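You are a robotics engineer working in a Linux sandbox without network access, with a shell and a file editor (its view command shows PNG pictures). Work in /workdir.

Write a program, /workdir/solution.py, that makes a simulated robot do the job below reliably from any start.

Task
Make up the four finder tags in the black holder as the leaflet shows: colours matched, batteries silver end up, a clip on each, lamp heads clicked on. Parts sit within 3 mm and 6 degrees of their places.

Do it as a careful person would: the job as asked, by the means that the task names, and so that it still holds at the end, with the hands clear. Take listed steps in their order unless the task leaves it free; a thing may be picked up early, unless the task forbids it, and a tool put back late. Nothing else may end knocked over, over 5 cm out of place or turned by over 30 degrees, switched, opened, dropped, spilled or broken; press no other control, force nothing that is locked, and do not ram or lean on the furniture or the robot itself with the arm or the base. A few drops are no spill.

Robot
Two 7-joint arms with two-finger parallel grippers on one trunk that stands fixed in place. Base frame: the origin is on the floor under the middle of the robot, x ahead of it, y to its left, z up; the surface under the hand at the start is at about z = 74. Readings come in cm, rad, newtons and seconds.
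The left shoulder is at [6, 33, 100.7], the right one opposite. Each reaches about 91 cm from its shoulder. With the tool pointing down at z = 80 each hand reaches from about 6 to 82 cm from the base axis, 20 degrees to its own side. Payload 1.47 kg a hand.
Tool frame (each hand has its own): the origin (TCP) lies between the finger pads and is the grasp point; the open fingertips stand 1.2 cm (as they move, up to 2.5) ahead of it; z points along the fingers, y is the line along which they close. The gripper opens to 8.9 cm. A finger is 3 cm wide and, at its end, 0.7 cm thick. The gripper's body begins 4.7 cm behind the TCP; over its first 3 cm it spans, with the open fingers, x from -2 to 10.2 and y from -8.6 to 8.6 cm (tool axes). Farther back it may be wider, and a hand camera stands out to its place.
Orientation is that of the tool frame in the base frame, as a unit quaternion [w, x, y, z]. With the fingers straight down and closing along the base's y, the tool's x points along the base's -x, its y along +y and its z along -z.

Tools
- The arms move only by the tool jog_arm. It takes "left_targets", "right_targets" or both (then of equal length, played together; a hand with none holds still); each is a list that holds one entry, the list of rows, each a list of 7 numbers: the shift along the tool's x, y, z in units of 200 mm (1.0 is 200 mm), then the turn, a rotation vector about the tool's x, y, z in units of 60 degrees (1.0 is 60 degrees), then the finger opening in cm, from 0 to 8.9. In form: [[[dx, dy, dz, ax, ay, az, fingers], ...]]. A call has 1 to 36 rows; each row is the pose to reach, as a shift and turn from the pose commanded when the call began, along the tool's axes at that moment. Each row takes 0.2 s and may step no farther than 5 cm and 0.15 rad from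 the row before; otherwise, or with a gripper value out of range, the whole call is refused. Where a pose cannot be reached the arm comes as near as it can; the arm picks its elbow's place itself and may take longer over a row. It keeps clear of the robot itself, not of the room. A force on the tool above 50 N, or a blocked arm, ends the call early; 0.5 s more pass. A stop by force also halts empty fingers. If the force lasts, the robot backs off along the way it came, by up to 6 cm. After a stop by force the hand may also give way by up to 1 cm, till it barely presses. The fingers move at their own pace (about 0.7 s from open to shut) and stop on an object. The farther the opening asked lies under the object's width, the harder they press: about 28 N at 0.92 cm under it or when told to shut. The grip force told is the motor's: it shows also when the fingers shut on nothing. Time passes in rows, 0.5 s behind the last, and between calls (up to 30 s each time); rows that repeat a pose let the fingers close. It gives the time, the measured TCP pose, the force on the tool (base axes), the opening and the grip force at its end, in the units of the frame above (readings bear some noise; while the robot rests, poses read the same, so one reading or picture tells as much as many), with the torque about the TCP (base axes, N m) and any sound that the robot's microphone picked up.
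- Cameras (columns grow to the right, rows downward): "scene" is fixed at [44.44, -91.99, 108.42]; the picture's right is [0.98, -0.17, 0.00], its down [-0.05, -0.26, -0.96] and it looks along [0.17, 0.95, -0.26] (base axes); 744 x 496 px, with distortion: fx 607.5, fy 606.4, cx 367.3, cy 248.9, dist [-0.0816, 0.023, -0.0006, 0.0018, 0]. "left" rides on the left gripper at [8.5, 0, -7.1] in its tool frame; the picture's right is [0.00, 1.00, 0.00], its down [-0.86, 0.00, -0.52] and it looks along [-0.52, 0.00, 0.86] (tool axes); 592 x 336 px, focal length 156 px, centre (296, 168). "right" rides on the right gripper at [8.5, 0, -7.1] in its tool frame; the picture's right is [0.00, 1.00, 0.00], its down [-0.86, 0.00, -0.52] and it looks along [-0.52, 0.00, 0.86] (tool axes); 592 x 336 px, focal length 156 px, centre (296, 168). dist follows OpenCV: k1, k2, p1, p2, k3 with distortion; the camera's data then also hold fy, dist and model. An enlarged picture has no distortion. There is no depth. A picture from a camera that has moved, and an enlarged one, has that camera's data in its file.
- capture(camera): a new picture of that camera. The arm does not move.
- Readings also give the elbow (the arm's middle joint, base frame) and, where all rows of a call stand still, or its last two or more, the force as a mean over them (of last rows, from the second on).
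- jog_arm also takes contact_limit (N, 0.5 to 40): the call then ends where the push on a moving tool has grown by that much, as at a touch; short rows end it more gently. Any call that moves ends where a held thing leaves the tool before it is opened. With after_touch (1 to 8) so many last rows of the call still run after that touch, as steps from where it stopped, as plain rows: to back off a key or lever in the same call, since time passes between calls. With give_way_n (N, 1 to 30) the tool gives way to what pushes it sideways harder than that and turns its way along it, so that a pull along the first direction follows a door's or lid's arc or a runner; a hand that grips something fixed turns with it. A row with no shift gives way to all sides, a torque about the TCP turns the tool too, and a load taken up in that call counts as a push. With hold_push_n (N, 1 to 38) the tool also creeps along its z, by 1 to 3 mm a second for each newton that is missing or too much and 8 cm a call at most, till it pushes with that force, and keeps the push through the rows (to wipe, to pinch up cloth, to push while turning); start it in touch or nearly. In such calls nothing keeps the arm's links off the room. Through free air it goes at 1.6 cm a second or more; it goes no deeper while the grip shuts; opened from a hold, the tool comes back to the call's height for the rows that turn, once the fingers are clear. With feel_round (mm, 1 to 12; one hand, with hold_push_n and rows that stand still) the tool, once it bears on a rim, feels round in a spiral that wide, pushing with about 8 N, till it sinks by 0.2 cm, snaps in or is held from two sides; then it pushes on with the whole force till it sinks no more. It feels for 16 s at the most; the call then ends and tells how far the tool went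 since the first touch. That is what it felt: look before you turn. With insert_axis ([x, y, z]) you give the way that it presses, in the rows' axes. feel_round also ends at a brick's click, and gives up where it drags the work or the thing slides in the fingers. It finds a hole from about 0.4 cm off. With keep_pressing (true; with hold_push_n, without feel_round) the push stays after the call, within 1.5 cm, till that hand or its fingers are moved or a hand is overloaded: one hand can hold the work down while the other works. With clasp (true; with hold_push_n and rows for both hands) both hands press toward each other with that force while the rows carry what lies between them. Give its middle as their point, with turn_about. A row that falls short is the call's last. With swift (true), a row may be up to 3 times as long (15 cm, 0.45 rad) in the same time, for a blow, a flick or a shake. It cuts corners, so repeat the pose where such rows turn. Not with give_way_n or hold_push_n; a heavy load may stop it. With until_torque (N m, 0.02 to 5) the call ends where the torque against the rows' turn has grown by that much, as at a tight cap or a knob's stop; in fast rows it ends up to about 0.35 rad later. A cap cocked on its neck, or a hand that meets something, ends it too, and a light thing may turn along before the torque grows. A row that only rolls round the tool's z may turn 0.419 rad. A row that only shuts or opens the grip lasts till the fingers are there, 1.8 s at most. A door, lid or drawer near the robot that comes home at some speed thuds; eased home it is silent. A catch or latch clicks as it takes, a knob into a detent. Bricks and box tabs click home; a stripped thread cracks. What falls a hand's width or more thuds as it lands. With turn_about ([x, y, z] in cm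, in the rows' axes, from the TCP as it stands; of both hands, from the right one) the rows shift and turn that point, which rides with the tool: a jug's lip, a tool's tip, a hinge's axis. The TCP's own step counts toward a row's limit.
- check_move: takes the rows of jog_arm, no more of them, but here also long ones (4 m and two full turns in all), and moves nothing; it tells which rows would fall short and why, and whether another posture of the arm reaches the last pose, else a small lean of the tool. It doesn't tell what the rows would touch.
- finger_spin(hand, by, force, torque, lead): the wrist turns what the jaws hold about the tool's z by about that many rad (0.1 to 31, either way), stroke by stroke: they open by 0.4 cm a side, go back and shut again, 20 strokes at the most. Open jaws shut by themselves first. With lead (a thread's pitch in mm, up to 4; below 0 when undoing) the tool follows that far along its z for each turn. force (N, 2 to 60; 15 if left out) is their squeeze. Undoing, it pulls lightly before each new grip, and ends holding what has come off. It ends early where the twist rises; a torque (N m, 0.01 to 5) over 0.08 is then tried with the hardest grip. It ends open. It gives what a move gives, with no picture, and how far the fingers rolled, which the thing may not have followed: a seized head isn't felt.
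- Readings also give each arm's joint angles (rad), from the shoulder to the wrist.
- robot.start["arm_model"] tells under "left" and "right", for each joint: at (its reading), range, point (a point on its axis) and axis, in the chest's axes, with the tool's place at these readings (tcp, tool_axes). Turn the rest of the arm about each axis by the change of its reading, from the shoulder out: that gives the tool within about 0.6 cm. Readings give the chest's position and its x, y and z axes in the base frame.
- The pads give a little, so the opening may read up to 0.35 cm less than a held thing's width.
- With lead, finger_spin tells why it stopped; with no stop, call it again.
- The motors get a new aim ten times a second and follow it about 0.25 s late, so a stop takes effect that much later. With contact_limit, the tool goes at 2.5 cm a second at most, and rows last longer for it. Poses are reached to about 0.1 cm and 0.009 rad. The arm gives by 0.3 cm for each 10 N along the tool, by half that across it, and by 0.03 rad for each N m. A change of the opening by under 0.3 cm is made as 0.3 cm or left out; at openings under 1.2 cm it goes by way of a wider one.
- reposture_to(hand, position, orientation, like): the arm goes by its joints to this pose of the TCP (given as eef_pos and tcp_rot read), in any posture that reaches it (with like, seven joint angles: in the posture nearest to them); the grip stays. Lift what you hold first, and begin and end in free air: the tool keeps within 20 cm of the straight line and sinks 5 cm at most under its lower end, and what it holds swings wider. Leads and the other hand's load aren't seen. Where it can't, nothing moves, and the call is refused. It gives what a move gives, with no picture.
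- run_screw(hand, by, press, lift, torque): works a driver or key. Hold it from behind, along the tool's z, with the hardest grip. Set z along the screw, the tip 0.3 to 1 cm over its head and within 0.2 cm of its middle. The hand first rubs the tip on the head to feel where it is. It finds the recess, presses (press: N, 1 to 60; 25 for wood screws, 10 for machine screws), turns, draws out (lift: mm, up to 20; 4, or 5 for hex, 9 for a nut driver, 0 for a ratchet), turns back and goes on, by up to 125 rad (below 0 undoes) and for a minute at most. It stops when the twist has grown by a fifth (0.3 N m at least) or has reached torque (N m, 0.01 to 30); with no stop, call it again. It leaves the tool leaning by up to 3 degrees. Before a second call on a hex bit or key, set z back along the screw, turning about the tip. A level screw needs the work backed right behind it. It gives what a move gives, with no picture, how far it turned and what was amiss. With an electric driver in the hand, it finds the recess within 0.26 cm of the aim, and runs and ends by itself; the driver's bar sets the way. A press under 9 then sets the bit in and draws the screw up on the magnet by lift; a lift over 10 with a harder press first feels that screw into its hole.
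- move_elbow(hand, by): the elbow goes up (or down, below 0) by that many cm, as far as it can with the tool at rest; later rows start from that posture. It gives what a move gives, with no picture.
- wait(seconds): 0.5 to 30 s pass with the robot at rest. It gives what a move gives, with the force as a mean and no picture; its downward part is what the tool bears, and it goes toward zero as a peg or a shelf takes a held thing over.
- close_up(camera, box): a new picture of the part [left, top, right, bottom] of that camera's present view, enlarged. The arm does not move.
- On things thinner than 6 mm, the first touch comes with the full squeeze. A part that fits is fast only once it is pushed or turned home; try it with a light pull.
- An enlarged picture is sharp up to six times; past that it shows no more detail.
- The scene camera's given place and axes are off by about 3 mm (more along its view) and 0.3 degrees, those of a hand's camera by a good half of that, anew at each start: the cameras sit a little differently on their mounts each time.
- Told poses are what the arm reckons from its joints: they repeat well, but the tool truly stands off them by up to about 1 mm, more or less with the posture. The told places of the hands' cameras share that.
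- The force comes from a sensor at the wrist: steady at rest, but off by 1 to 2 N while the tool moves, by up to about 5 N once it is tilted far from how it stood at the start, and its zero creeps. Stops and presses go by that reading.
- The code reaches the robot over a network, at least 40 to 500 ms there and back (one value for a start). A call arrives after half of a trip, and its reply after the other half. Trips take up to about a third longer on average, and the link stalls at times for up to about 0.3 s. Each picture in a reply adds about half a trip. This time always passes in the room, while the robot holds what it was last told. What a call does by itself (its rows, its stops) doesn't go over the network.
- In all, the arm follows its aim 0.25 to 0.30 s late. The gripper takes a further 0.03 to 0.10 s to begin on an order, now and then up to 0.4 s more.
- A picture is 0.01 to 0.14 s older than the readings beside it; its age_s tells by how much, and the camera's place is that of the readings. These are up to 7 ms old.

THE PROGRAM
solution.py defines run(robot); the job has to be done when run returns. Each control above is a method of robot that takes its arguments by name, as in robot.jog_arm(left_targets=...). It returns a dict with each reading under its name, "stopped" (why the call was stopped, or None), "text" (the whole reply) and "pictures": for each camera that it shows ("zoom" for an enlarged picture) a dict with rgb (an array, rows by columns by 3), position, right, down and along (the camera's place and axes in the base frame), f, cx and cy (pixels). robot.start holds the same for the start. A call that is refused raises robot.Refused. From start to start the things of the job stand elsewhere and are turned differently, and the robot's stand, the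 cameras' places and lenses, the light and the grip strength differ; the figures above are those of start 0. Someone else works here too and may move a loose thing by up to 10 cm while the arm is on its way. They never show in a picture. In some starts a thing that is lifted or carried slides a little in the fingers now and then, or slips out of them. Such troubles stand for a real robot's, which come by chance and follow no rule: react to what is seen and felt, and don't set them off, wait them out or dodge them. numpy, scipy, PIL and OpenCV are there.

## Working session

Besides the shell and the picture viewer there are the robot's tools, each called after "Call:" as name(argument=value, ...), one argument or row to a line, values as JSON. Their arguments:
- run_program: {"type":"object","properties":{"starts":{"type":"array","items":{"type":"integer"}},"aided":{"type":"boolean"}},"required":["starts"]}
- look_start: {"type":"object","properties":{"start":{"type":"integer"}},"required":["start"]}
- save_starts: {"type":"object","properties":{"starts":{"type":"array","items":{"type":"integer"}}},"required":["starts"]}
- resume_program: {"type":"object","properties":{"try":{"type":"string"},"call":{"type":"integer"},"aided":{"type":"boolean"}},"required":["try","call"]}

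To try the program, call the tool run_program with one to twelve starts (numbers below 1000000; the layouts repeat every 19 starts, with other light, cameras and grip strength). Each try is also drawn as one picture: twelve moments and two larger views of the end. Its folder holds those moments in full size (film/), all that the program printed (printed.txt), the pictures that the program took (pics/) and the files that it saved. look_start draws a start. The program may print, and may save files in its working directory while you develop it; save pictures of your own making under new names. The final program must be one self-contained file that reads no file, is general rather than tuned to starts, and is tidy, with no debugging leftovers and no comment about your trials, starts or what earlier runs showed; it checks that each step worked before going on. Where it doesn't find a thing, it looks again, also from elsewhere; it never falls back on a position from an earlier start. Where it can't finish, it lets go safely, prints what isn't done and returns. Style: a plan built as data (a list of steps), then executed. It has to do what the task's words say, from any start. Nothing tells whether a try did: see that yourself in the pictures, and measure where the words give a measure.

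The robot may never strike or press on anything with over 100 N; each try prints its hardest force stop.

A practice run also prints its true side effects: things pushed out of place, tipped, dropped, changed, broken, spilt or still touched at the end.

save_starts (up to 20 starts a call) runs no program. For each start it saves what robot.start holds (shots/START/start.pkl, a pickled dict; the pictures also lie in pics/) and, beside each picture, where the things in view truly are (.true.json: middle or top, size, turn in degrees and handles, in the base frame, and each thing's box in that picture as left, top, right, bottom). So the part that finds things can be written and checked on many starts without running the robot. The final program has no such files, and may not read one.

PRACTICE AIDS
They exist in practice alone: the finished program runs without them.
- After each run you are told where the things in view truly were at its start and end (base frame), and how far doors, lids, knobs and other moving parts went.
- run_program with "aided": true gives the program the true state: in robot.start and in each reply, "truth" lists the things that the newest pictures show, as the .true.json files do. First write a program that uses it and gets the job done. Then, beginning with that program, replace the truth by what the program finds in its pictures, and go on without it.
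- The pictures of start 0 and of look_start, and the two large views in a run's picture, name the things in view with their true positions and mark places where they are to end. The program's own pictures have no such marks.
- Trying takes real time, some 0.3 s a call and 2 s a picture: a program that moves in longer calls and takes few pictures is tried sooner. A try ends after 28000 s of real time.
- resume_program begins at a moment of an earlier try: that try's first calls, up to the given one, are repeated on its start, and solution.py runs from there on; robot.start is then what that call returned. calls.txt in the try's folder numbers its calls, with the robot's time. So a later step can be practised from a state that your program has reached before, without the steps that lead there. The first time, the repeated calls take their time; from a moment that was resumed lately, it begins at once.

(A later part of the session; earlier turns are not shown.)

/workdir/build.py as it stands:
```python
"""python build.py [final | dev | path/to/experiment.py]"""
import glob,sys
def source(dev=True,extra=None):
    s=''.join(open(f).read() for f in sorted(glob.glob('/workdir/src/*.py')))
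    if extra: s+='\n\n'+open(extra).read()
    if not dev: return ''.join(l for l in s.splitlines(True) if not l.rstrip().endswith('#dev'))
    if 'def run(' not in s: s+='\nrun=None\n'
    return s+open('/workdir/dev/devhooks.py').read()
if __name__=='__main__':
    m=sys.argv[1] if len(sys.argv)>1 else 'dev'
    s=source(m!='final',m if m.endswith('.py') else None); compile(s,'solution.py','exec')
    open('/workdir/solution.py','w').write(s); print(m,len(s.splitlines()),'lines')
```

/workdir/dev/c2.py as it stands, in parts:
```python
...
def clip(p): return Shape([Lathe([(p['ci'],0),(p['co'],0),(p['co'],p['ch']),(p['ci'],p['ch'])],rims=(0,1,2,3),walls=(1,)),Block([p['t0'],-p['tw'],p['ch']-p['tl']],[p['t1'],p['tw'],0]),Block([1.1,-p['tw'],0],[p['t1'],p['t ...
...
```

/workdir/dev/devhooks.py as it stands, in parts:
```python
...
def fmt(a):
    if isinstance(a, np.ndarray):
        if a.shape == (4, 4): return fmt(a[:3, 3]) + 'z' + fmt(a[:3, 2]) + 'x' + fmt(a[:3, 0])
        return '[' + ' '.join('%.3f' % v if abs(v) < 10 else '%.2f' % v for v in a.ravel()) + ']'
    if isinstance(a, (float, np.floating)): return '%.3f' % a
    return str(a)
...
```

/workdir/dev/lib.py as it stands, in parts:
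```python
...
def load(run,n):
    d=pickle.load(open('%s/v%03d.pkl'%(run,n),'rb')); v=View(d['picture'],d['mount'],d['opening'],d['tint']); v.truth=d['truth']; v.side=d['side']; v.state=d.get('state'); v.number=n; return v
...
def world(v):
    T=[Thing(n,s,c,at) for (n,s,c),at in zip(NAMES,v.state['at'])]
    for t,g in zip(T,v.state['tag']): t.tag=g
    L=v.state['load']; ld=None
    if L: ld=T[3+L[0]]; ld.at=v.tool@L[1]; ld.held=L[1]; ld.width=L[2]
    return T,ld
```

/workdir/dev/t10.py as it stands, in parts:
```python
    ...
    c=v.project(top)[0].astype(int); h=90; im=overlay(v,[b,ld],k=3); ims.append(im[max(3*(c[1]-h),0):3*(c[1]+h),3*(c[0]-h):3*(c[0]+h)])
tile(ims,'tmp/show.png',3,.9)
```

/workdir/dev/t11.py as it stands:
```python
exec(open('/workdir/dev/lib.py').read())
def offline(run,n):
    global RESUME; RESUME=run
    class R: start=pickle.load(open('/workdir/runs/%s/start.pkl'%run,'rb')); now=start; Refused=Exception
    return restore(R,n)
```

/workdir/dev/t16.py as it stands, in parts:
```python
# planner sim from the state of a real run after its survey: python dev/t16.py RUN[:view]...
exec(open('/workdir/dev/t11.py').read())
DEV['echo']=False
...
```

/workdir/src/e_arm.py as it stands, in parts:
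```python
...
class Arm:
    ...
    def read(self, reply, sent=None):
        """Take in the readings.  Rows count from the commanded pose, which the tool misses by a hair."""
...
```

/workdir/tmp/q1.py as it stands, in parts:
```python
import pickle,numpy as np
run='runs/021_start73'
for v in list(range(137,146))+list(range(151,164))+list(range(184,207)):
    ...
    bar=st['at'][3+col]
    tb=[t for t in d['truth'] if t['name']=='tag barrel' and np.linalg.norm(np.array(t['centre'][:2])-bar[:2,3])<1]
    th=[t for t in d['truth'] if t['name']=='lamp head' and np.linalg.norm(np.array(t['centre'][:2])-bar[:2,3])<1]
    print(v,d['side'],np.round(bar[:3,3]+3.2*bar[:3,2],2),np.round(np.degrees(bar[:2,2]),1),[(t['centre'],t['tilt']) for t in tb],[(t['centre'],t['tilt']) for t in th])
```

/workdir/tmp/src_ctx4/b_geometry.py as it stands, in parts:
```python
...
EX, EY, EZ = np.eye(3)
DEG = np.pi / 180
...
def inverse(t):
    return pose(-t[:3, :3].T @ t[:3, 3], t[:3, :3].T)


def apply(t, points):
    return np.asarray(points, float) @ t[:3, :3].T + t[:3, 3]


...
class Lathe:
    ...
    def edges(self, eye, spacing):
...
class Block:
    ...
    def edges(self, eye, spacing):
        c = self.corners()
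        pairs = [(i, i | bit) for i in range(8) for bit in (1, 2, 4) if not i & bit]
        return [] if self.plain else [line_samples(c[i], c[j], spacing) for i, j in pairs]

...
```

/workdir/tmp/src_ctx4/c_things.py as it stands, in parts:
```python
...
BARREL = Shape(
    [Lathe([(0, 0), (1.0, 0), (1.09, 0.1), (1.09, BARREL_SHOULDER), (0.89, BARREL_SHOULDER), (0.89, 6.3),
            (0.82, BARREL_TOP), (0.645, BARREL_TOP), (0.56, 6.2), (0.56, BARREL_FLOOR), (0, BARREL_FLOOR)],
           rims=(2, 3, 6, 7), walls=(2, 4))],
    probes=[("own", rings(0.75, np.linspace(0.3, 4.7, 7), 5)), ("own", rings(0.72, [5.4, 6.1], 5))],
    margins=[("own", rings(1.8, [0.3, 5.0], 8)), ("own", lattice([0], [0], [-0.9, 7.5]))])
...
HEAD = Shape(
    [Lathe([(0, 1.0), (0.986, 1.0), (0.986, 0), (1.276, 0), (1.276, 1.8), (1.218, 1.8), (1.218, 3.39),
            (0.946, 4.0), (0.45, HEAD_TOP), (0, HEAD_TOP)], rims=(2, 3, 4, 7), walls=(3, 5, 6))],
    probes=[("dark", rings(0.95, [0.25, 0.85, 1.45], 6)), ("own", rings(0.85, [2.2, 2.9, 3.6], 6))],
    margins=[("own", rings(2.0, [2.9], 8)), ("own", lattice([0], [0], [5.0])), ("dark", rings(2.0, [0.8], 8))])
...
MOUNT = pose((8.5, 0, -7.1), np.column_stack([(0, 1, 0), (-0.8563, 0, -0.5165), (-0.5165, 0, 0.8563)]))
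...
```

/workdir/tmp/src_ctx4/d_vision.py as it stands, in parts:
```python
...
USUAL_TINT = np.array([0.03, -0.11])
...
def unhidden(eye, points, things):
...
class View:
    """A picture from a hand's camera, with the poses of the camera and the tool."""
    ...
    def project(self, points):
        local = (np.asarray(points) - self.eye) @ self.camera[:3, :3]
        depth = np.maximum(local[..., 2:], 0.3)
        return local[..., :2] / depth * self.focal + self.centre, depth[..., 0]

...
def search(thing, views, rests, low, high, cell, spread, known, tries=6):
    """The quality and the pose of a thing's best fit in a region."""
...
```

```bash
cd /workdir && cat dev/lib.py; cat > tmp/q2.py <<'E'
exec(open('/workdir/dev/t11.py').read())
ims=[]
for n in (138,152,171,185):
    v=load('runs/021_start73',n); T,ld=world(load('runs/021_start73',n+1))
    k=4
    big=cv2.resize(v.rgb,None,fx=k,fy=k,interpolation=cv2.INTER_CUBIC)
    bar=min([t for t in T if t.shape is BARREL],key=lambda t:np.linalg.norm(v.project(t.middle)[0]-v.centre*0-v.size/2))
    p=apply(bar.at,BARREL.edges(apply(inverse(bar.at),v.eye))[0])
    p=p[unhidden(v.eye,p,[t for t in T if t is not bar]+[v.hand])]
    for x,y in (v.project(p)[0]+0.5)*k-0.5: cv2.circle(big,(int(x),int(y)),2,(255,0,255),-1)
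    c=(v.project(apply(bar.at,5*EZ))[0]*k).astype(int)
    ims.append(np.ascontiguousarray(big[max(c[1]-400,0):max(c[1]-400,0)+800,c[0]-350:c[0]+350]))
cv2.imwrite('tmp/show.png',np.vstack([np.hstack(ims[:2]),np.hstack(ims[2:])])[...,::-1])
E
python tmp/q2.py
```

```text
import sys,glob,pickle; sys.path.insert(0,'/workdir')
import build; exec(build.source())
from PIL import Image
def load(run,n):
    d=pickle.load(open('%s/v%03d.pkl'%(run,n),'rb')); v=View(d['picture'],d['mount'],d['opening'],d['tint']); v.truth=d['truth']; v.side=d['side']; v.state=d.get('state'); v.number=n; return v
PAL=np.array([(200,200,180),(255,255,255),(30,30,30),(150,100,50),(255,0,0),(255,255,0),(0,200,0),(0,0,255)],np.uint8)
def tile(ims,out,cols=3,scale=1.):
    ims=[cv2.resize(i,None,fx=scale,fy=scale,interpolation=cv2.INTER_AREA if scale<1 else cv2.INTER_CUBIC) for i in ims]
    h=max(i.shape[0] for i in ims); w=max(i.shape[1] for i in ims); ims=[np.pad(i,((0,h-i.shape[0]),(0,w-i.shape[1]),(0,0))) for i in ims]
    while len(ims)%cols: ims.append(ims[0]*0)
    Image.fromarray(np.vstack([np.hstack(ims[i:i+cols]) for i in range(0,len(ims),cols)])).save(out)
def overlay(v,things=(),k=2,label=None):
    im=cv2.resize(v.rgb,None,fx=k,fy=k,interpolation=cv2.INTER_CUBIC)
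    for t in things:
        if t.at is None: continue
        P,_=t.shape.edges(apply(inverse(t.at),v.eye)); P=apply(t.at,P); uv,_=v.project(P); ok=v.shows(uv)&unhidden(v.eye,P,[v.hand])
        for a in uv[ok]: cv2.circle(im,(int(((a[0]+.5)*k-.5)*8),int(((a[1]+.5)*k-.5)*8)),6,(255,0,255),-1,cv2.LINE_AA,3)
    cv2.putText(im,str(label if label is not None else getattr(v,'number','')),(4,14*k),0,.45*k,(0,255,255),k)
    return im
NAMES=[('holder',HOLDER,None),('battery rack',RACK,None),('peg board',PEG_BOARD,None)]+[(c+' '+k.name,k.shape,c) for k in (BARRELS,HEADS) for c in COLOURS]+[(k.name,k.shape,None) for k in (BATTERIES,CLIPS) for c in COLOURS]
def world(v):
    T=[Thing(n,s,c,at) for (n,s,c),at in zip(NAMES,v.state['at'])]
    for t,g in zip(T,v.state['tag']): t.tag=g
    L=v.state['load']; ld=None
    if L: ld=T[3+L[0]]; ld.at=v.tool@L[1]; ld.held=L[1]; ld.width=L[2]
    return T,ld
```

View /workdir/tmp/show.png

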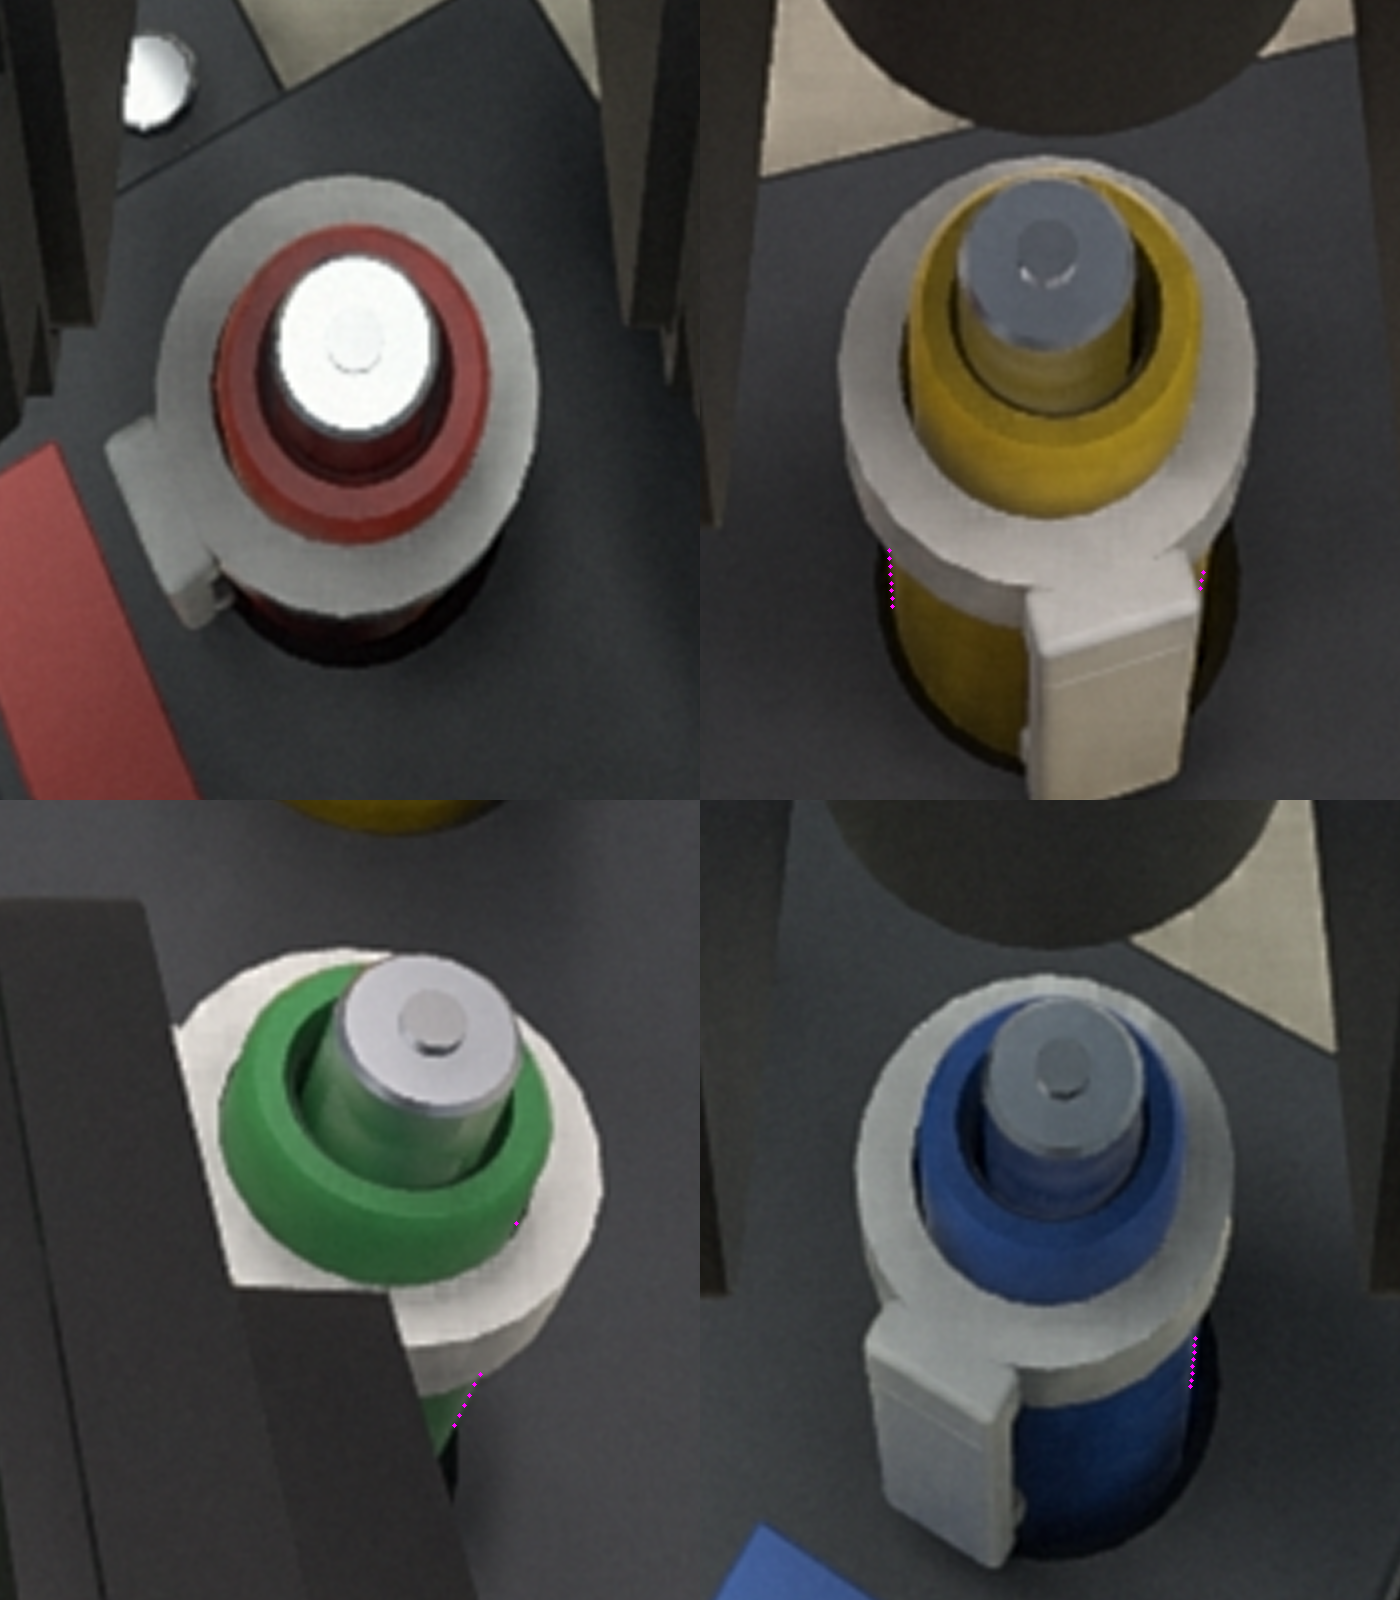

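```bash
cd /workdir && sed -i 's/if t is not bar\]/if t is not bar and t is not ld]/' tmp/q2.py && python tmp/q2.py
```

```text
(no output)
```

View /workdir/tmp/show.png

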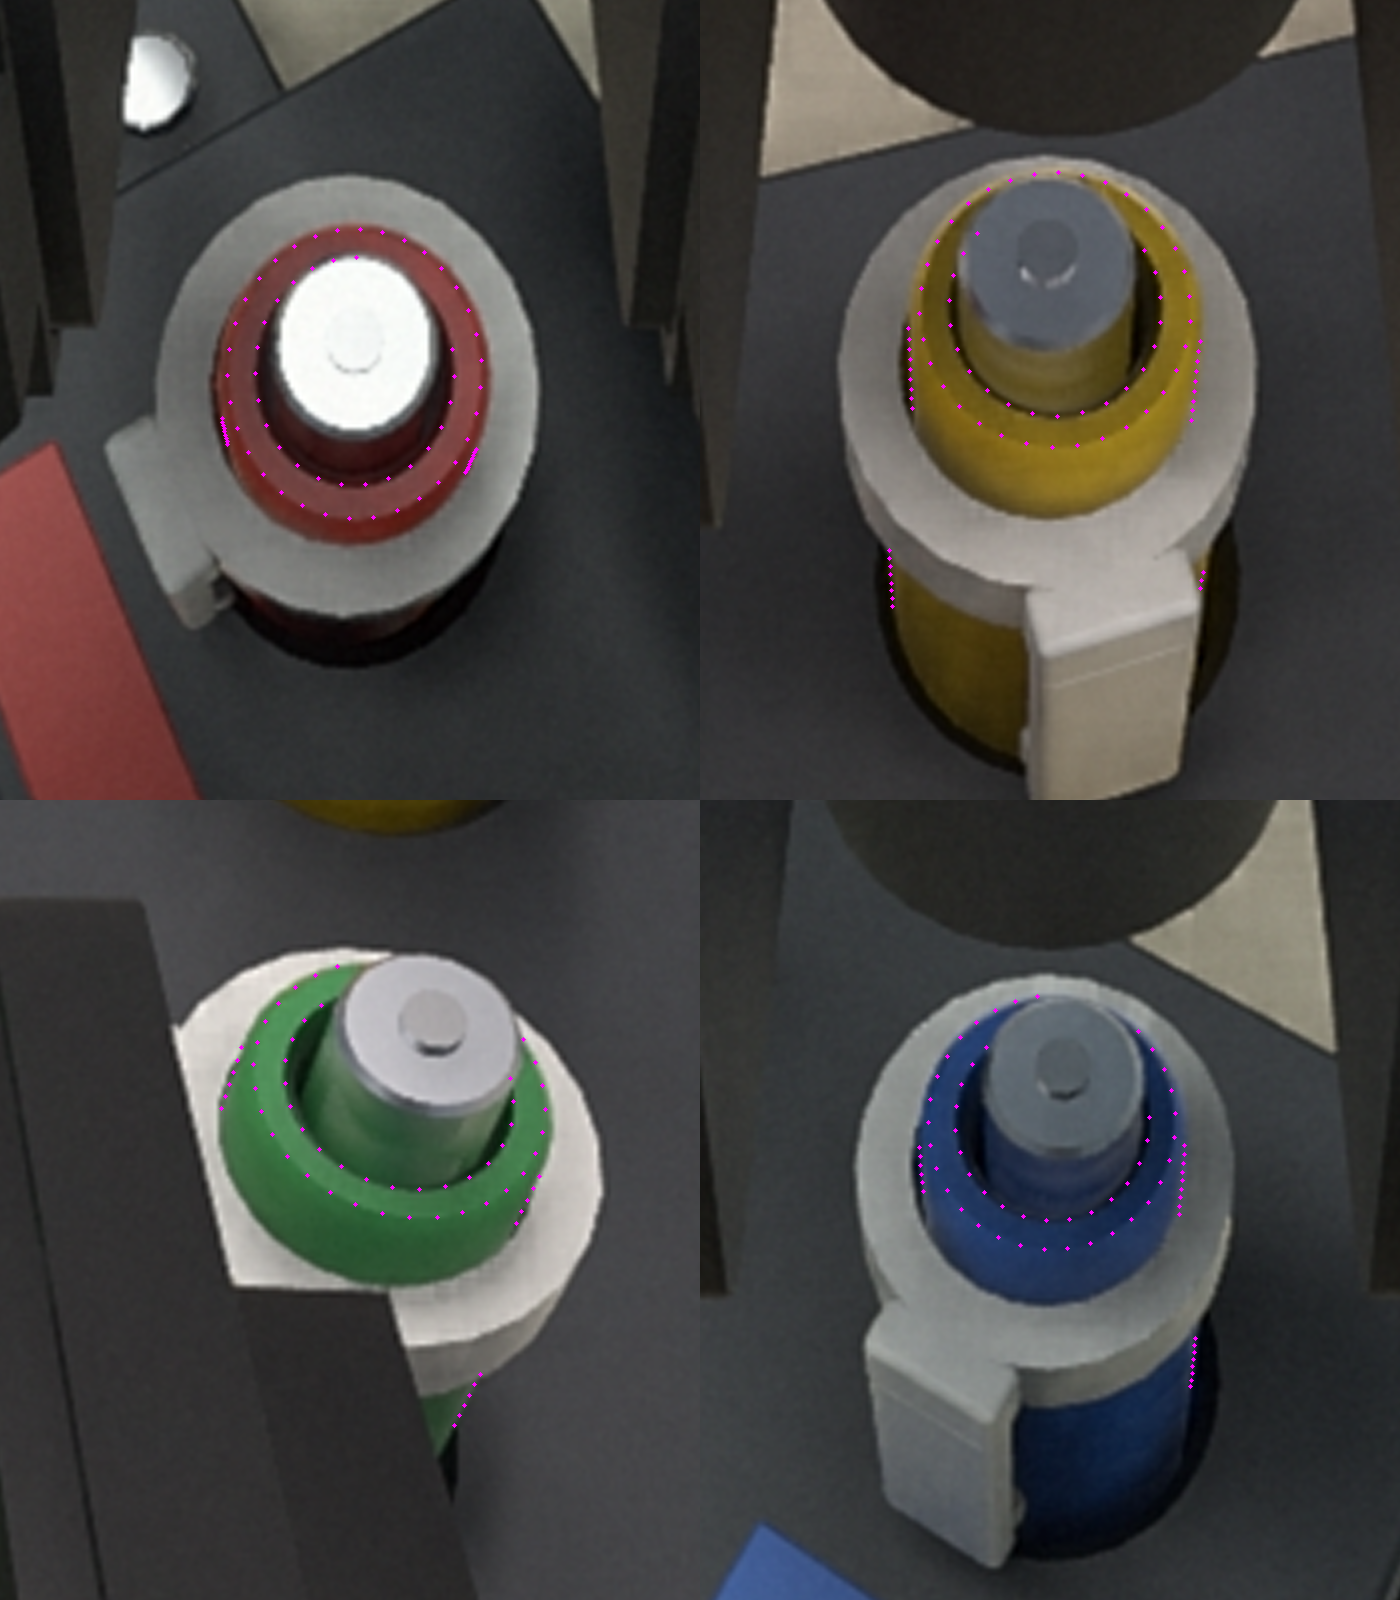

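```bash
cd /workdir && cat > tmp/q3.py <<'E'
exec(open('/workdir/dev/t11.py').read())
run='runs/021_start73'
for n in list(range(137,142))+list(range(151,156))+list(range(170,175))+list(range(184,190)):
    v=load(run,n); nx=load(run,n+1); T,ld=world(nx)
    if ld is None: continue
    w=v.tool@ld.held; c=apply(w,HEAD.middle)
    th=min([t for t in v.truth if t['name']=='lamp head'],key=lambda t:np.linalg.norm(t['centre']-c))
    bar=min([t for t in T if t.shape is BARREL],key=lambda t:np.linalg.norm((t.middle-c)[:2]))
    tb=min([t for t in v.truth if t['name']=='tag barrel'],key=lambda t:np.linalg.norm((t['centre']-c)[:2]))
    print(n,v.side[0],'head true-est',fmt(th['centre']-c),'barrel true-est',fmt(tb['centre']-bar.middle),'tool z',fmt(v.tool[:3,2]),'head axis',fmt(w[:2,2]/DEG), v.opening)
ims=[]
for n in (140,154,173,187):
    v=load(run,n); T,ld=world(load(run,n+1)); ld.at=v.tool@ld.held
    k=4
    big=cv2.resize(v.rgb,None,fx=k,fy=k,interpolation=cv2.INTER_CUBIC)
    bar=min([t for t in T if t.shape is BARREL],key=lambda t:np.linalg.norm((t.middle-ld.middle)[:2]))
    for th,col in ((bar,(255,0,255)),(ld,(0,255,255))):
        p=apply(th.at,th.shape.edges(apply(inverse(th.at),v.eye))[0])
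        p=p[unhidden(v.eye,p,[t for t in T if t is not th]+[v.hand])]
        for x,y in (v.project(p)[0]+0.5)*k-0.5: cv2.circle(big,(int(x),int(y)),2,col,-1)
    c=(v.project(apply(bar.at,7.5*EZ))[0]*k).astype(int)
    y0=int(np.clip(c[1]-500,0,336*k-1000))
    ims.append(np.ascontiguousarray(big[y0:y0+1000,c[0]-250:c[0]+250]))
cv2.imwrite('tmp/show.png',np.hstack(ims)[...,::-1])
E
python tmp/q3.py
```

```text
137 l head true-est [0.031 -0.049 0.049] barrel true-est [-0.002 -0.003 -0.080] tool z [0.469 0.813 -0.345] head axis [0.244 -0.418] 2.56
138 l head true-est [0.021 -0.047 0.130] barrel true-est [0.017 -0.082 -0.088] tool z [0.469 0.813 -0.345] head axis [0.241 -0.404] 2.56
139 l head true-est [0.023 -0.127 0.127] barrel true-est [0.017 -0.082 -0.088] tool z [0.469 0.813 -0.345] head axis [0.244 -0.389] 2.56
140 l head true-est [0.036 -0.128 0.110] barrel true-est [0.017 -0.082 -0.088] tool z [0.469 0.814 -0.342] head axis [-0.318 -0.173] 2.56
141 l head true-est [0.014 -0.054 0.106] barrel true-est [0.017 -0.082 -0.088] tool z [0.466 0.813 -0.348] head axis [0.192 -0.067] 2.56
151 r head true-est [-0.053 -0.068 -0.037] barrel true-est [0.011 0.018 -0.085] tool z [0.951 -0.250 -0.180] head axis [-0.217 -0.511] 2.56
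152 r head true-est [-0.060 -0.068 -0.055] barrel true-est [0.013 -0.055 -0.076] tool z [0.951 -0.250 -0.180] head axis [-0.206 -0.532] 2.56
153 r head true-est [-0.047 -0.014 -0.028] barrel true-est [0.013 -0.055 -0.076] tool z [0.950 -0.250 -0.188] head axis [0.363 -0.409] 2.56
154 r head true-est [0.019 -0.001 -0.048] barrel true-est [0.013 -0.055 -0.076] tool z [0.950 -0.251 -0.183] head axis [0.138 -0.350] 2.56
155 r head true-est [-0.060 -0.021 -0.015] barrel true-est [0.013 -0.055 -0.076] tool z [0.949 -0.254 -0.187] head axis [0.378 -0.114] 2.56
170 r head true-est [-0.016 0.001 0.061] barrel true-est [0.069 0.031 -0.087] tool z [-0.234 0.907 -0.350] head axis [-0.243 0.198] 2.56
171 r head true-est [0.072 0.016 0.064] barrel true-est [0.069 0.031 -0.087] tool z [-0.234 0.907 -0.350] head axis [-0.254 0.223] 2.56
172 r head true-est [0.002 -0.022 0.079] barrel true-est [0.038 0.035 -0.093] tool z [-0.240 0.909 -0.340] head axis [-0.010 -0.352] 2.56
173 r head true-est [0.074 -0.027 0.056] barrel true-est [0.038 0.035 -0.093] tool z [-0.238 0.913 -0.332] head axis [-0.359 -0.995] 2.56
174 r head true-est [0.068 0.000 0.040] barrel true-est [0.038 0.035 -0.093] tool z [-0.240 0.909 -0.340] head axis [-0.184 0.143] 2.56
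184 l head true-est [0.044 -0.096 0.073] barrel true-est [0.069 0.031 -0.087] tool z [0.853 0.490 -0.178] head axis [-0.041 0.014] 2.56
185 l head true-est [0.046 -0.097 0.074] barrel true-est [0.090 -0.050 -0.083] tool z [0.853 0.490 -0.178] head axis [-0.030 0.012] 2.56
186 l head true-est [0.040 -0.088 0.150] barrel true-est [0.090 -0.050 -0.083] tool z [0.855 0.490 -0.171] head axis [-0.430 0.055] 2.56
187 l head true-est [-0.017 -0.059 0.125] barrel true-est [0.090 -0.050 -0.083] tool z [0.853 0.492 -0.173] head axis [-0.147 -0.220] 2.56
188 l head true-est [-0.003 -0.038 0.123] barrel true-est [0.090 -0.050 -0.083] tool z [0.853 0.492 -0.173] head axis [-0.119 -0.196] 2.56
189 l head true-est [0.021 -0.120 0.146] barrel true-est [0.090 -0.050 -0.083] tool z [0.853 0.492 -0.173] head axis [-0.122 -0.201] 2.56
```

View /workdir/tmp/show.png

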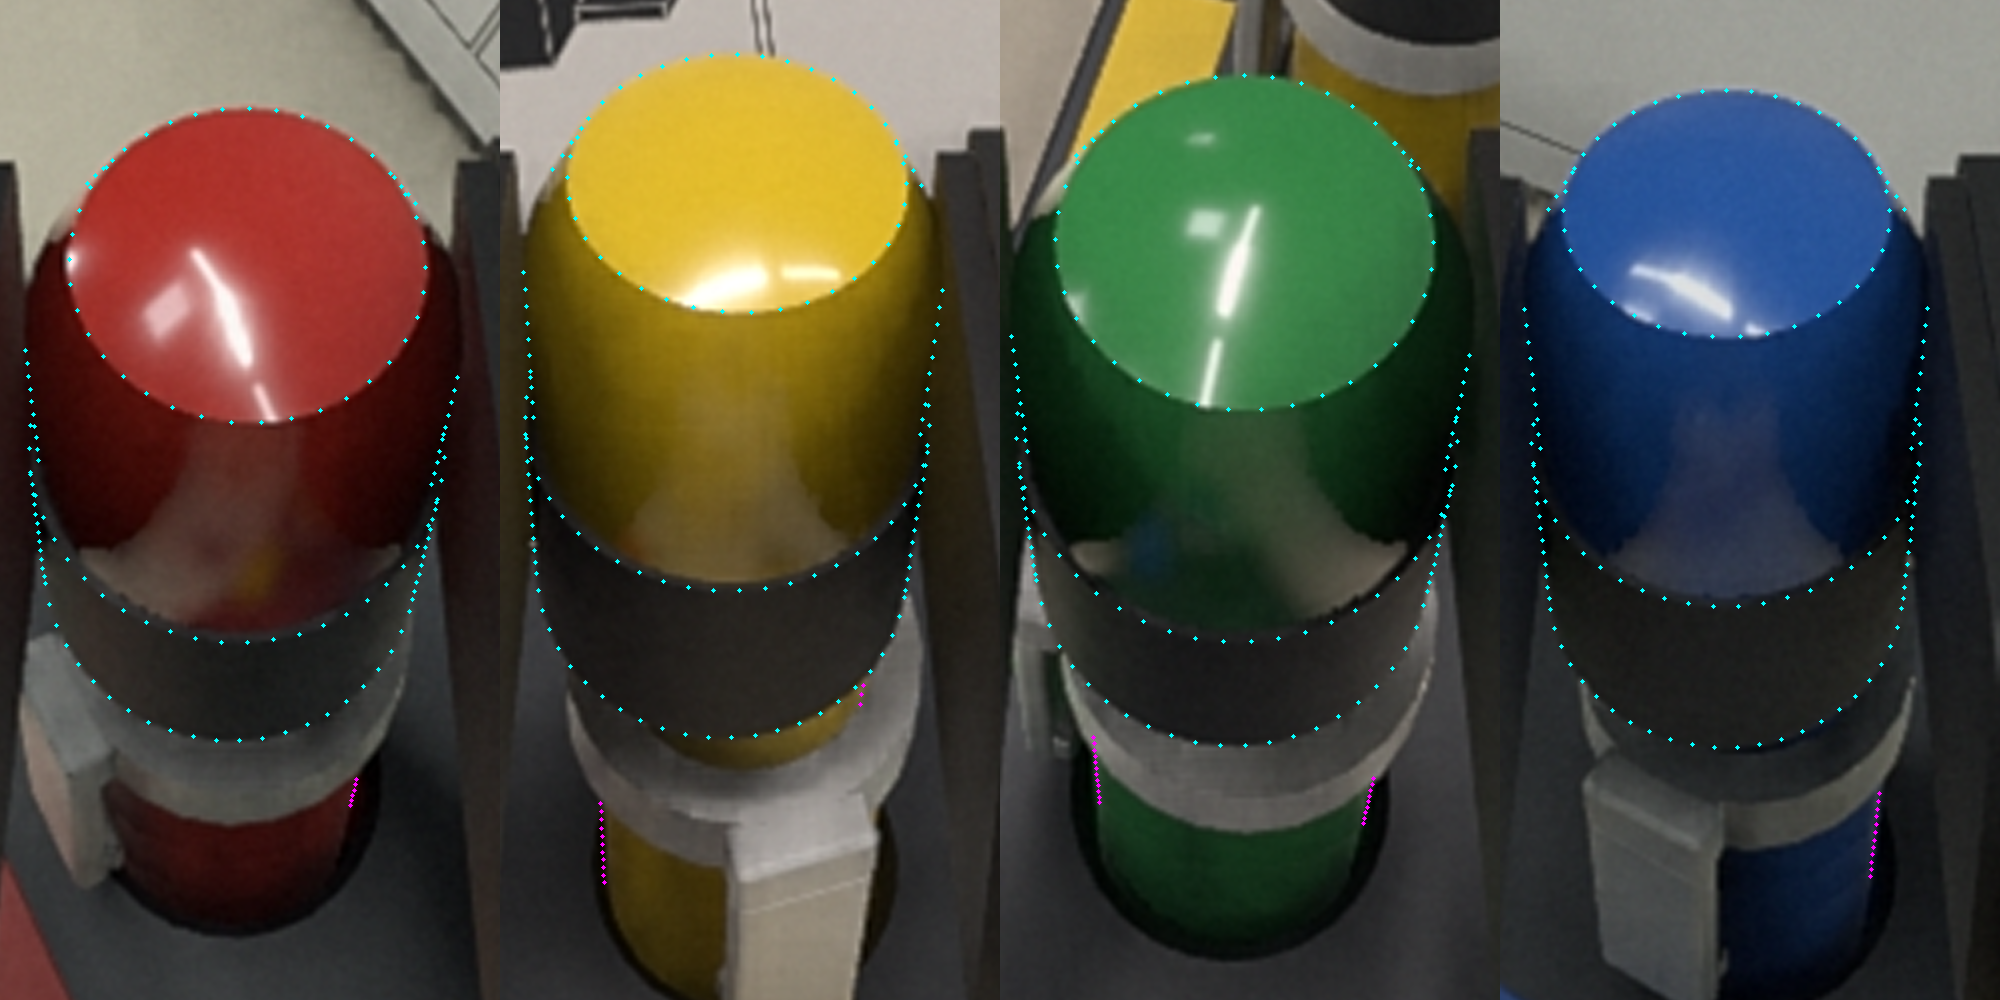

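```bash
cd /workdir && cat > tmp/q4.py <<'E'
exec(open('/workdir/dev/lib.py').read())
import re
for run in sys.argv[1:]:
    run='runs/'+run
    st=pickle.load(open(run+'/start.pkl','rb'))
    for s in ('left','right'):
        v=View(st['pictures'][s],MOUNT,8.9,USUAL_TINT); d=v.tool[:3,3]-st[s+'_eef_pos']; print(run,s,'start base',fmt(d),'tool',fmt(d@v.tool[:3,:3]))
    last=None; k=0
    for l in open(run+'/log.txt'):
        m=re.match(r'\s+#\d+ \w+ (\w) .*? t [\d.]+ (\[.*?\])',l)
        if m: last=np.array(eval(m[2]))
        elif l.startswith('   view') and last is not None:
            n=int(l.split()[1]); k+=1
            if k%9 and n not in (186,187,153,154,139,140): continue
            v=load(run,n); d=v.tool[:3,3]-last
            print(n,v.side[0],'base',fmt(d),'tool',fmt(d@v.tool[:3,:3]),'z',fmt(v.tool[:3,2]))
E
python tmp/q4.py 021_start73
```

```text
runs/021_start73 left start base [-0.021 0.078 -0.061] tool [0.020 0.078 0.061]
runs/021_start73 right start base [-0.045 0.072 0.016] tool [0.045 0.072 -0.016]
8 l base [0.024 0.112 -0.067] tool [0.015 -0.112 0.070] z [0.140 0.001 -0.990]
17 l base [-0.006 0.048 -0.051] tool [-0.029 -0.038 0.052] z [-0.005 0.008 -1.000]
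26 l base [-0.017 0.073 -0.073] tool [-0.035 -0.066 0.073] z [0.002 0.005 -1.000]
35 l base [0.003 0.047 -0.096] tool [0.003 -0.046 0.096] z [0.002 0.008 -1.000]
44 l base [-0.016 0.049 -0.071] tool [-0.038 -0.035 0.071] z [-0.007 0.004 -1.000]
53 l base [-0.016 0.059 -0.060] tool [-0.062 -0.031 0.049] z [0.121 -0.127 -0.985]
62 l base [0.008 0.027 -0.056] tool [-0.002 -0.028 0.057] z [0.172 -0.004 -0.985]
71 l base [0.033 0.090 -0.068] tool [0.044 -0.079 0.075] z [0.160 0.036 -0.986]
80 r base [-0.042 0.050 0.017] tool [-0.033 -0.050 -0.029] z [0.343 0.010 -0.939]
89 r base [-0.005 0.095 0.037] tool [0.016 -0.095 -0.032] z [0.662 -0.012 -0.750]
98 r base [-0.045 0.050 0.013] tool [-0.025 -0.049 -0.041] z [0.680 -0.025 -0.733]
107 r base [-0.012 0.050 -0.015] tool [-0.015 -0.051 0.006] z [-0.011 -0.172 -0.985]
116 r base [-0.034 0.069 0.024] tool [0.064 -0.030 -0.039] z [0.019 -0.223 -0.975]
125 r base [0.005 0.094 -0.008] tool [-0.003 -0.094 0.008] z [0.687 -0.015 -0.727]
134 l base [0.007 0.021 -0.096] tool [0.051 -0.015 0.083] z [-0.323 -0.187 -0.928]
139 l base [0.002 0.106 -0.055] tool [-0.018 -0.051 0.106] z [0.469 0.813 -0.345]
140 l base [-0.005 0.097 -0.042] tool [-0.010 -0.053 0.091] z [0.469 0.814 -0.342]
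143 l base [0.014 0.108 -0.062] tool [-0.022 -0.043 0.115] z [0.469 0.814 -0.342]
152 r base [0.010 0.074 0.030] tool [0.029 -0.073 -0.014] z [0.951 -0.250 -0.180]
153 r base [-0.028 0.063 0.061] tool [0.053 -0.052 -0.054] z [0.950 -0.250 -0.188]
154 r base [-0.028 0.062 0.014] tool [0.007 -0.053 -0.045] z [0.950 -0.251 -0.183]
161 r base [-0.014 0.044 -0.015] tool [-0.019 -0.039 -0.021] z [0.948 -0.257 -0.188]
170 r base [-0.039 0.088 0.026] tool [0.058 -0.014 0.080] z [-0.234 0.907 -0.350]
179 r base [-0.035 0.043 -0.009] tool [-0.009 -0.055 0.009] z [-0.010 -0.005 -1.000]
186 l base [0.005 0.109 -0.059] tool [-0.048 -0.092 0.068] z [0.855 0.490 -0.171]
187 l base [0.015 0.078 -0.001] tool [0.008 -0.060 0.051] z [0.853 0.492 -0.173]
188 l base [0.016 0.077 -0.061] tool [-0.050 -0.058 0.062] z [0.853 0.492 -0.173]
197 l base [0.017 0.110 -0.056] tool [-0.043 -0.087 0.079] z [0.853 0.493 -0.170]
206 l base [0.015 0.069 -0.059] tool [-0.050 -0.053 0.057] z [0.857 0.486 -0.171]
```

```bash
cd /workdir && cat > tmp/q5.py <<'E'
exec(open('/workdir/dev/lib.py').read())
import re
for run in sorted(glob.glob('runs/02[01]_*')):
    st=pickle.load(open(run+'/start.pkl','rb'))
    D={'left':[], 'right':[]}; last=None
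    for l in open(run+'/log.txt'):
        m=re.match(r'\s+#\d+ \w+ (\w) .*? t [\d.]+ (\[.*?\])',l)
        if m: last=np.array(eval(m[2]))
        elif l.startswith('   view') and last is not None:
            v=load(run,int(l.split()[1])); d=v.tool[:3,3]-last; D[v.side].append(np.r_[d,d@v.tool[:3,:3]]); last=None
    for s in D:
        if len(D[s])>10:
            a=np.array(D[s]); v=View(st['pictures'][s],MOUNT,8.9,USUAL_TINT); d=v.tool[:3,3]-st[s+'_eef_pos']
            print(run[5:],s[0],len(a),'start',fmt(d),'mean',fmt(a[:,:3].mean(0)),'sd base',fmt(a[:,:3].std(0)),'sd tool',fmt(a[:,3:].std(0)))
E
python tmp/q5.py; python - <<'E'
import pickle
st=pickle.load(open('/workdir/runs/021_start73/start.pkl','rb'))
print({k:v for k,v in st['pictures']['left'].items() if k!='rgb'}); print(st['left_eef_pos'],st['left_tcp_rot'])
E
```

```text
020_start22 l 76 start [-0.023 -0.016 -0.092] mean [-0.041 -0.005 -0.062] sd base [0.024 0.024 0.029] sd tool [0.035 0.036 0.031]
020_start22 r 72 start [-0.041 -0.026 -0.002] mean [-0.041 -0.027 0.001] sd base [0.026 0.023 0.025] sd tool [0.034 0.038 0.031]
020_start23 l 71 start [-0.068 -0.022 -0.095] mean [-0.048 -0.015 -0.083] sd base [0.017 0.016 0.023] sd tool [0.027 0.029 0.039]
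020_start23 r 71 start [-0.049 -0.060 0.017] mean [-0.042 -0.052 0.014] sd base [0.022 0.017 0.020] sd tool [0.044 0.042 0.023]
020_start24 l 84 start [-0.024 -0.032 -0.095] mean [-0.031 -0.024 -0.079] sd base [0.020 0.017 0.023] sd tool [0.031 0.023 0.029]
020_start24 r 53 start [-0.027 -0.056 0.027] mean [-0.016 -0.058 0.006] sd base [0.032 0.024 0.029] sd tool [0.045 0.044 0.030]
020_start27 l 96 start [-0.034 -0.059 -0.083] mean [-0.017 -0.077 -0.087] sd base [0.021 0.018 0.022] sd tool [0.042 0.038 0.023]
020_start27 r 46 start [-0.000 -0.082 -0.007] mean [0.022 -0.087 0.014] sd base [0.021 0.027 0.023] sd tool [0.054 0.045 0.039]
020_start28 l 79 start [-0.021 0.061 -0.062] mean [-0.004 0.053 -0.054] sd base [0.018 0.019 0.018] sd tool [0.023 0.031 0.029]
020_start28 r 76 start [-0.036 0.038 0.003] mean [-0.023 0.051 0.001] sd base [0.019 0.020 0.020] sd tool [0.029 0.040 0.027]
020_start30 l 81 start [-0.070 -0.016 -0.090] mean [-0.073 -0.004 -0.074] sd base [0.019 0.019 0.021] sd tool [0.025 0.030 0.026]
020_start30 r 70 start [-0.081 -0.012 -0.019] mean [-0.073 -0.041 0.016] sd base [0.021 0.019 0.020] sd tool [0.050 0.056 0.035]
020_start31 l 114 start [-0.023 0.077 -0.072] mean [-0.012 0.059 -0.065] sd base [0.024 0.022 0.025] sd tool [0.036 0.031 0.027]
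020_start31 r 44 start [-0.063 0.052 0.038] mean [-0.045 0.051 0.005] sd base [0.023 0.020 0.021] sd tool [0.042 0.045 0.028]
020_start32 l 86 start [-0.101 0.077 -0.134] mean [0.109 0.023 -0.101] sd base [0.049 0.042 0.034] sd tool [0.030 0.027 0.021]
020_start32 r 62 start [0.022 0.062 -0.018] mean [0.017 0.059 0.003] sd base [0.020 0.019 0.021] sd tool [0.034 0.050 0.018]
020_start33 l 38 start [-0.021 -0.076 -0.109] mean [-0.012 -0.048 -0.059] sd base [0.016 0.019 0.023] sd tool [0.034 0.034 0.035]
020_start33 r 110 start [-0.011 -0.070 -0.029] mean [0.005 -0.055 0.000] sd base [0.018 0.020 0.018] sd tool [0.037 0.033 0.024]
020_start34 l 103 start [-0.054 -0.035 -0.033] mean [-0.029 -0.025 -0.065] sd base [0.020 0.014 0.018] sd tool [0.031 0.023 0.028]
020_start34 r 33 start [-0.030 -0.004 0.024] mean [-0.021 -0.059 0.003] sd base [0.022 0.015 0.014] sd tool [0.033 0.030 0.023]
020_start35 l 75 start [0.012 0.052 -0.066] mean [0.032 0.057 -0.061] sd base [0.015 0.015 0.017] sd tool [0.024 0.017 0.018]
020_start35 r 23 start [0.012 0.060 0.002] mean [0.013 0.070 -0.003] sd base [0.012 0.017 0.018] sd tool [0.020 0.026 0.013]
020_start36 l 29 start [0.003 0.056 -0.087] mean [0.026 0.061 -0.085] sd base [0.015 0.014 0.030] sd tool [0.040 0.022 0.029]
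020_start36 r 151 start [-0.013 0.088 -0.004] mean [-0.001 0.077 0.011] sd base [0.017 0.017 0.017] sd tool [0.038 0.033 0.032]
021_start37 l 38 start [0.032 -0.051 -0.088] mean [0.027 -0.063 -0.071] sd base [0.021 0.018 0.025] sd tool [0.034 0.022 0.022]
021_start37 r 96 start [0.055 -0.035 -0.004] mean [0.053 -0.046 0.010] sd base [0.016 0.020 0.020] sd tool [0.040 0.037 0.032]
021_start38 l 21 start [-0.059 -0.022 -0.065] mean [-0.036 0.009 -0.080] sd base [0.018 0.020 0.016] sd tool [0.027 0.028 0.020]
021_start38 r 116 start [-0.079 -0.043 0.005] mean [-0.056 -0.016 0.003] sd base [0.020 0.024 0.022] sd tool [0.040 0.038 0.025]
021_start54 l 77 start [-0.066 0.013 -0.083] mean [-0.015 0.023 -0.074] sd base [0.019 0.021 0.028] sd tool [0.021 0.026 0.027]
021_start54 r 56 start [-0.060 -0.009 -0.028] mean [-0.052 0.004 0.001] sd base [0.019 0.021 0.021] sd tool [0.030 0.037 0.026]
021_start73 l 100 start [-0.021 0.078 -0.061] mean [-0.002 0.076 -0.067] sd base [0.019 0.023 0.023] sd tool [0.036 0.027 0.022]
021_start73 r 72 start [-0.045 0.072 0.016] mean [-0.035 0.066 0.011] sd base [0.023 0.023 0.024] sd tool [0.043 0.028 0.044]
{'position': array([ 29.64,  26.25, 113.54]), 'right': array([-0.0017,  1.    ,  0.0019]), 'down': array([8.563e-01, 5.000e-04, 5.164e-01]), 'along': array([ 0.5164,  0.0025, -0.8563]), 'f': 156.0, 'cx': 296.0, 'cy': 168.0, 'age_s': 0.036}
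[38.16, 26.2, 106.5] [0.0, 0.0, 1.0, 0.0]
```

```bash
cd /workdir && cat > tmp/q6.py <<'E'
exec(open('/workdir/dev/lib.py').read())
import re
# consecutive pecks with a well seen base: does the base's estimate jump with (camera - reading)?
X=[];Y=[]
for run in sorted(glob.glob('runs/02[01]_*')):
    last=None; prev=None
    for l in open(run+'/log.txt'):
        m=re.match(r'\s+#\d+ \w+ (\w) .*? t [\d.]+ (\[.*?\])',l)
        if m: last=np.array(eval(m[2]))
        elif l.startswith('MOVE'): prev=None; k=0
        elif l.startswith('   view') and last is not None: n=int(l.split()[1])
        elif l.startswith('base'):
            m=re.search(r' ([\d.]+) ([\d.]+) \[(.*?)\]',l); sh=np.array(m[3].split(),float); k+=1
            v=load(run,n); d=v.tool[:3,3]-last
            if prev is not None and k>2 and float(m[1])>0.6 and float(m[2])>25 and ok:
                X.append((d-prev)@v.tool[:3,1]); Y.append(sh@v.tool[:3,1])
            prev=d; ok=float(m[1])>0.6 and float(m[2])>25
X=np.array(X);Y=np.array(Y); print(len(X),X.std(),Y.std(),np.median(abs(Y)),np.polyfit(X,Y,1),np.corrcoef(X,Y)[0,1])
E
python tmp/q6.py; sed -n 8,22p runs/021_start73/log.txt | cut -c1-130
```

```text
52 0.02507673792125901 0.015463149446225405 0.010534376988074055 [0.31499475 0.00108532] 0.5108300070484607
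   view 1 f 846
   #8 jog l 2  t 15.100 [40.06, 19.3, 96.11] w 2.370 g 0.000 F [0.0, 0.0, 0.0] q [0.41, -0.57, 0.03, 2.69, -0.2, 0.72, 0.57]  
   view 2 f 925
calibrate left [0.153 -0.075 -0.217] [0.001 0.001 -0.001] 0.884
   view 3 f 156
   #11 jog l 5  t 17.800 [49.73, 27.34, 95.78] w 2.370 g 0.000 F [0.0, -0.1, 0.0] q [0.37, -0.18, -0.22, 2.3, -0.08, 0.88, 0.2]  
   view 4 f 257
   view 5 f 156
   #14 jog l 6  t 21.000 [33.8, 27.3, 95.81] w 2.370 g 0.000 F [0.1, 0.1, -0.1] q [0.36, -0.8, -0.12, 2.75, -0.14, 1.05, 0.34]  
   view 6 f 258
   #16 jog l 9  t 24.500 [49.71, 4.19, 95.8] w 2.370 g 0.200 F [0.2, 0.3, -0.1] q [0.49, 0.1, 0.12, 1.97, -0.12, 0.95, 0.68]  
   view 7 f 258
   view 8 f 156
   #19 jog l 6  t 27.700 [33.75, 4.28, 95.84] w 2.370 g 0.100 F [0.2, -0.1, 0.0] q [0.6, -0.3, 0.24, 2.4, -0.04, 0.94, 0.86]  
   view 9 f 259
```

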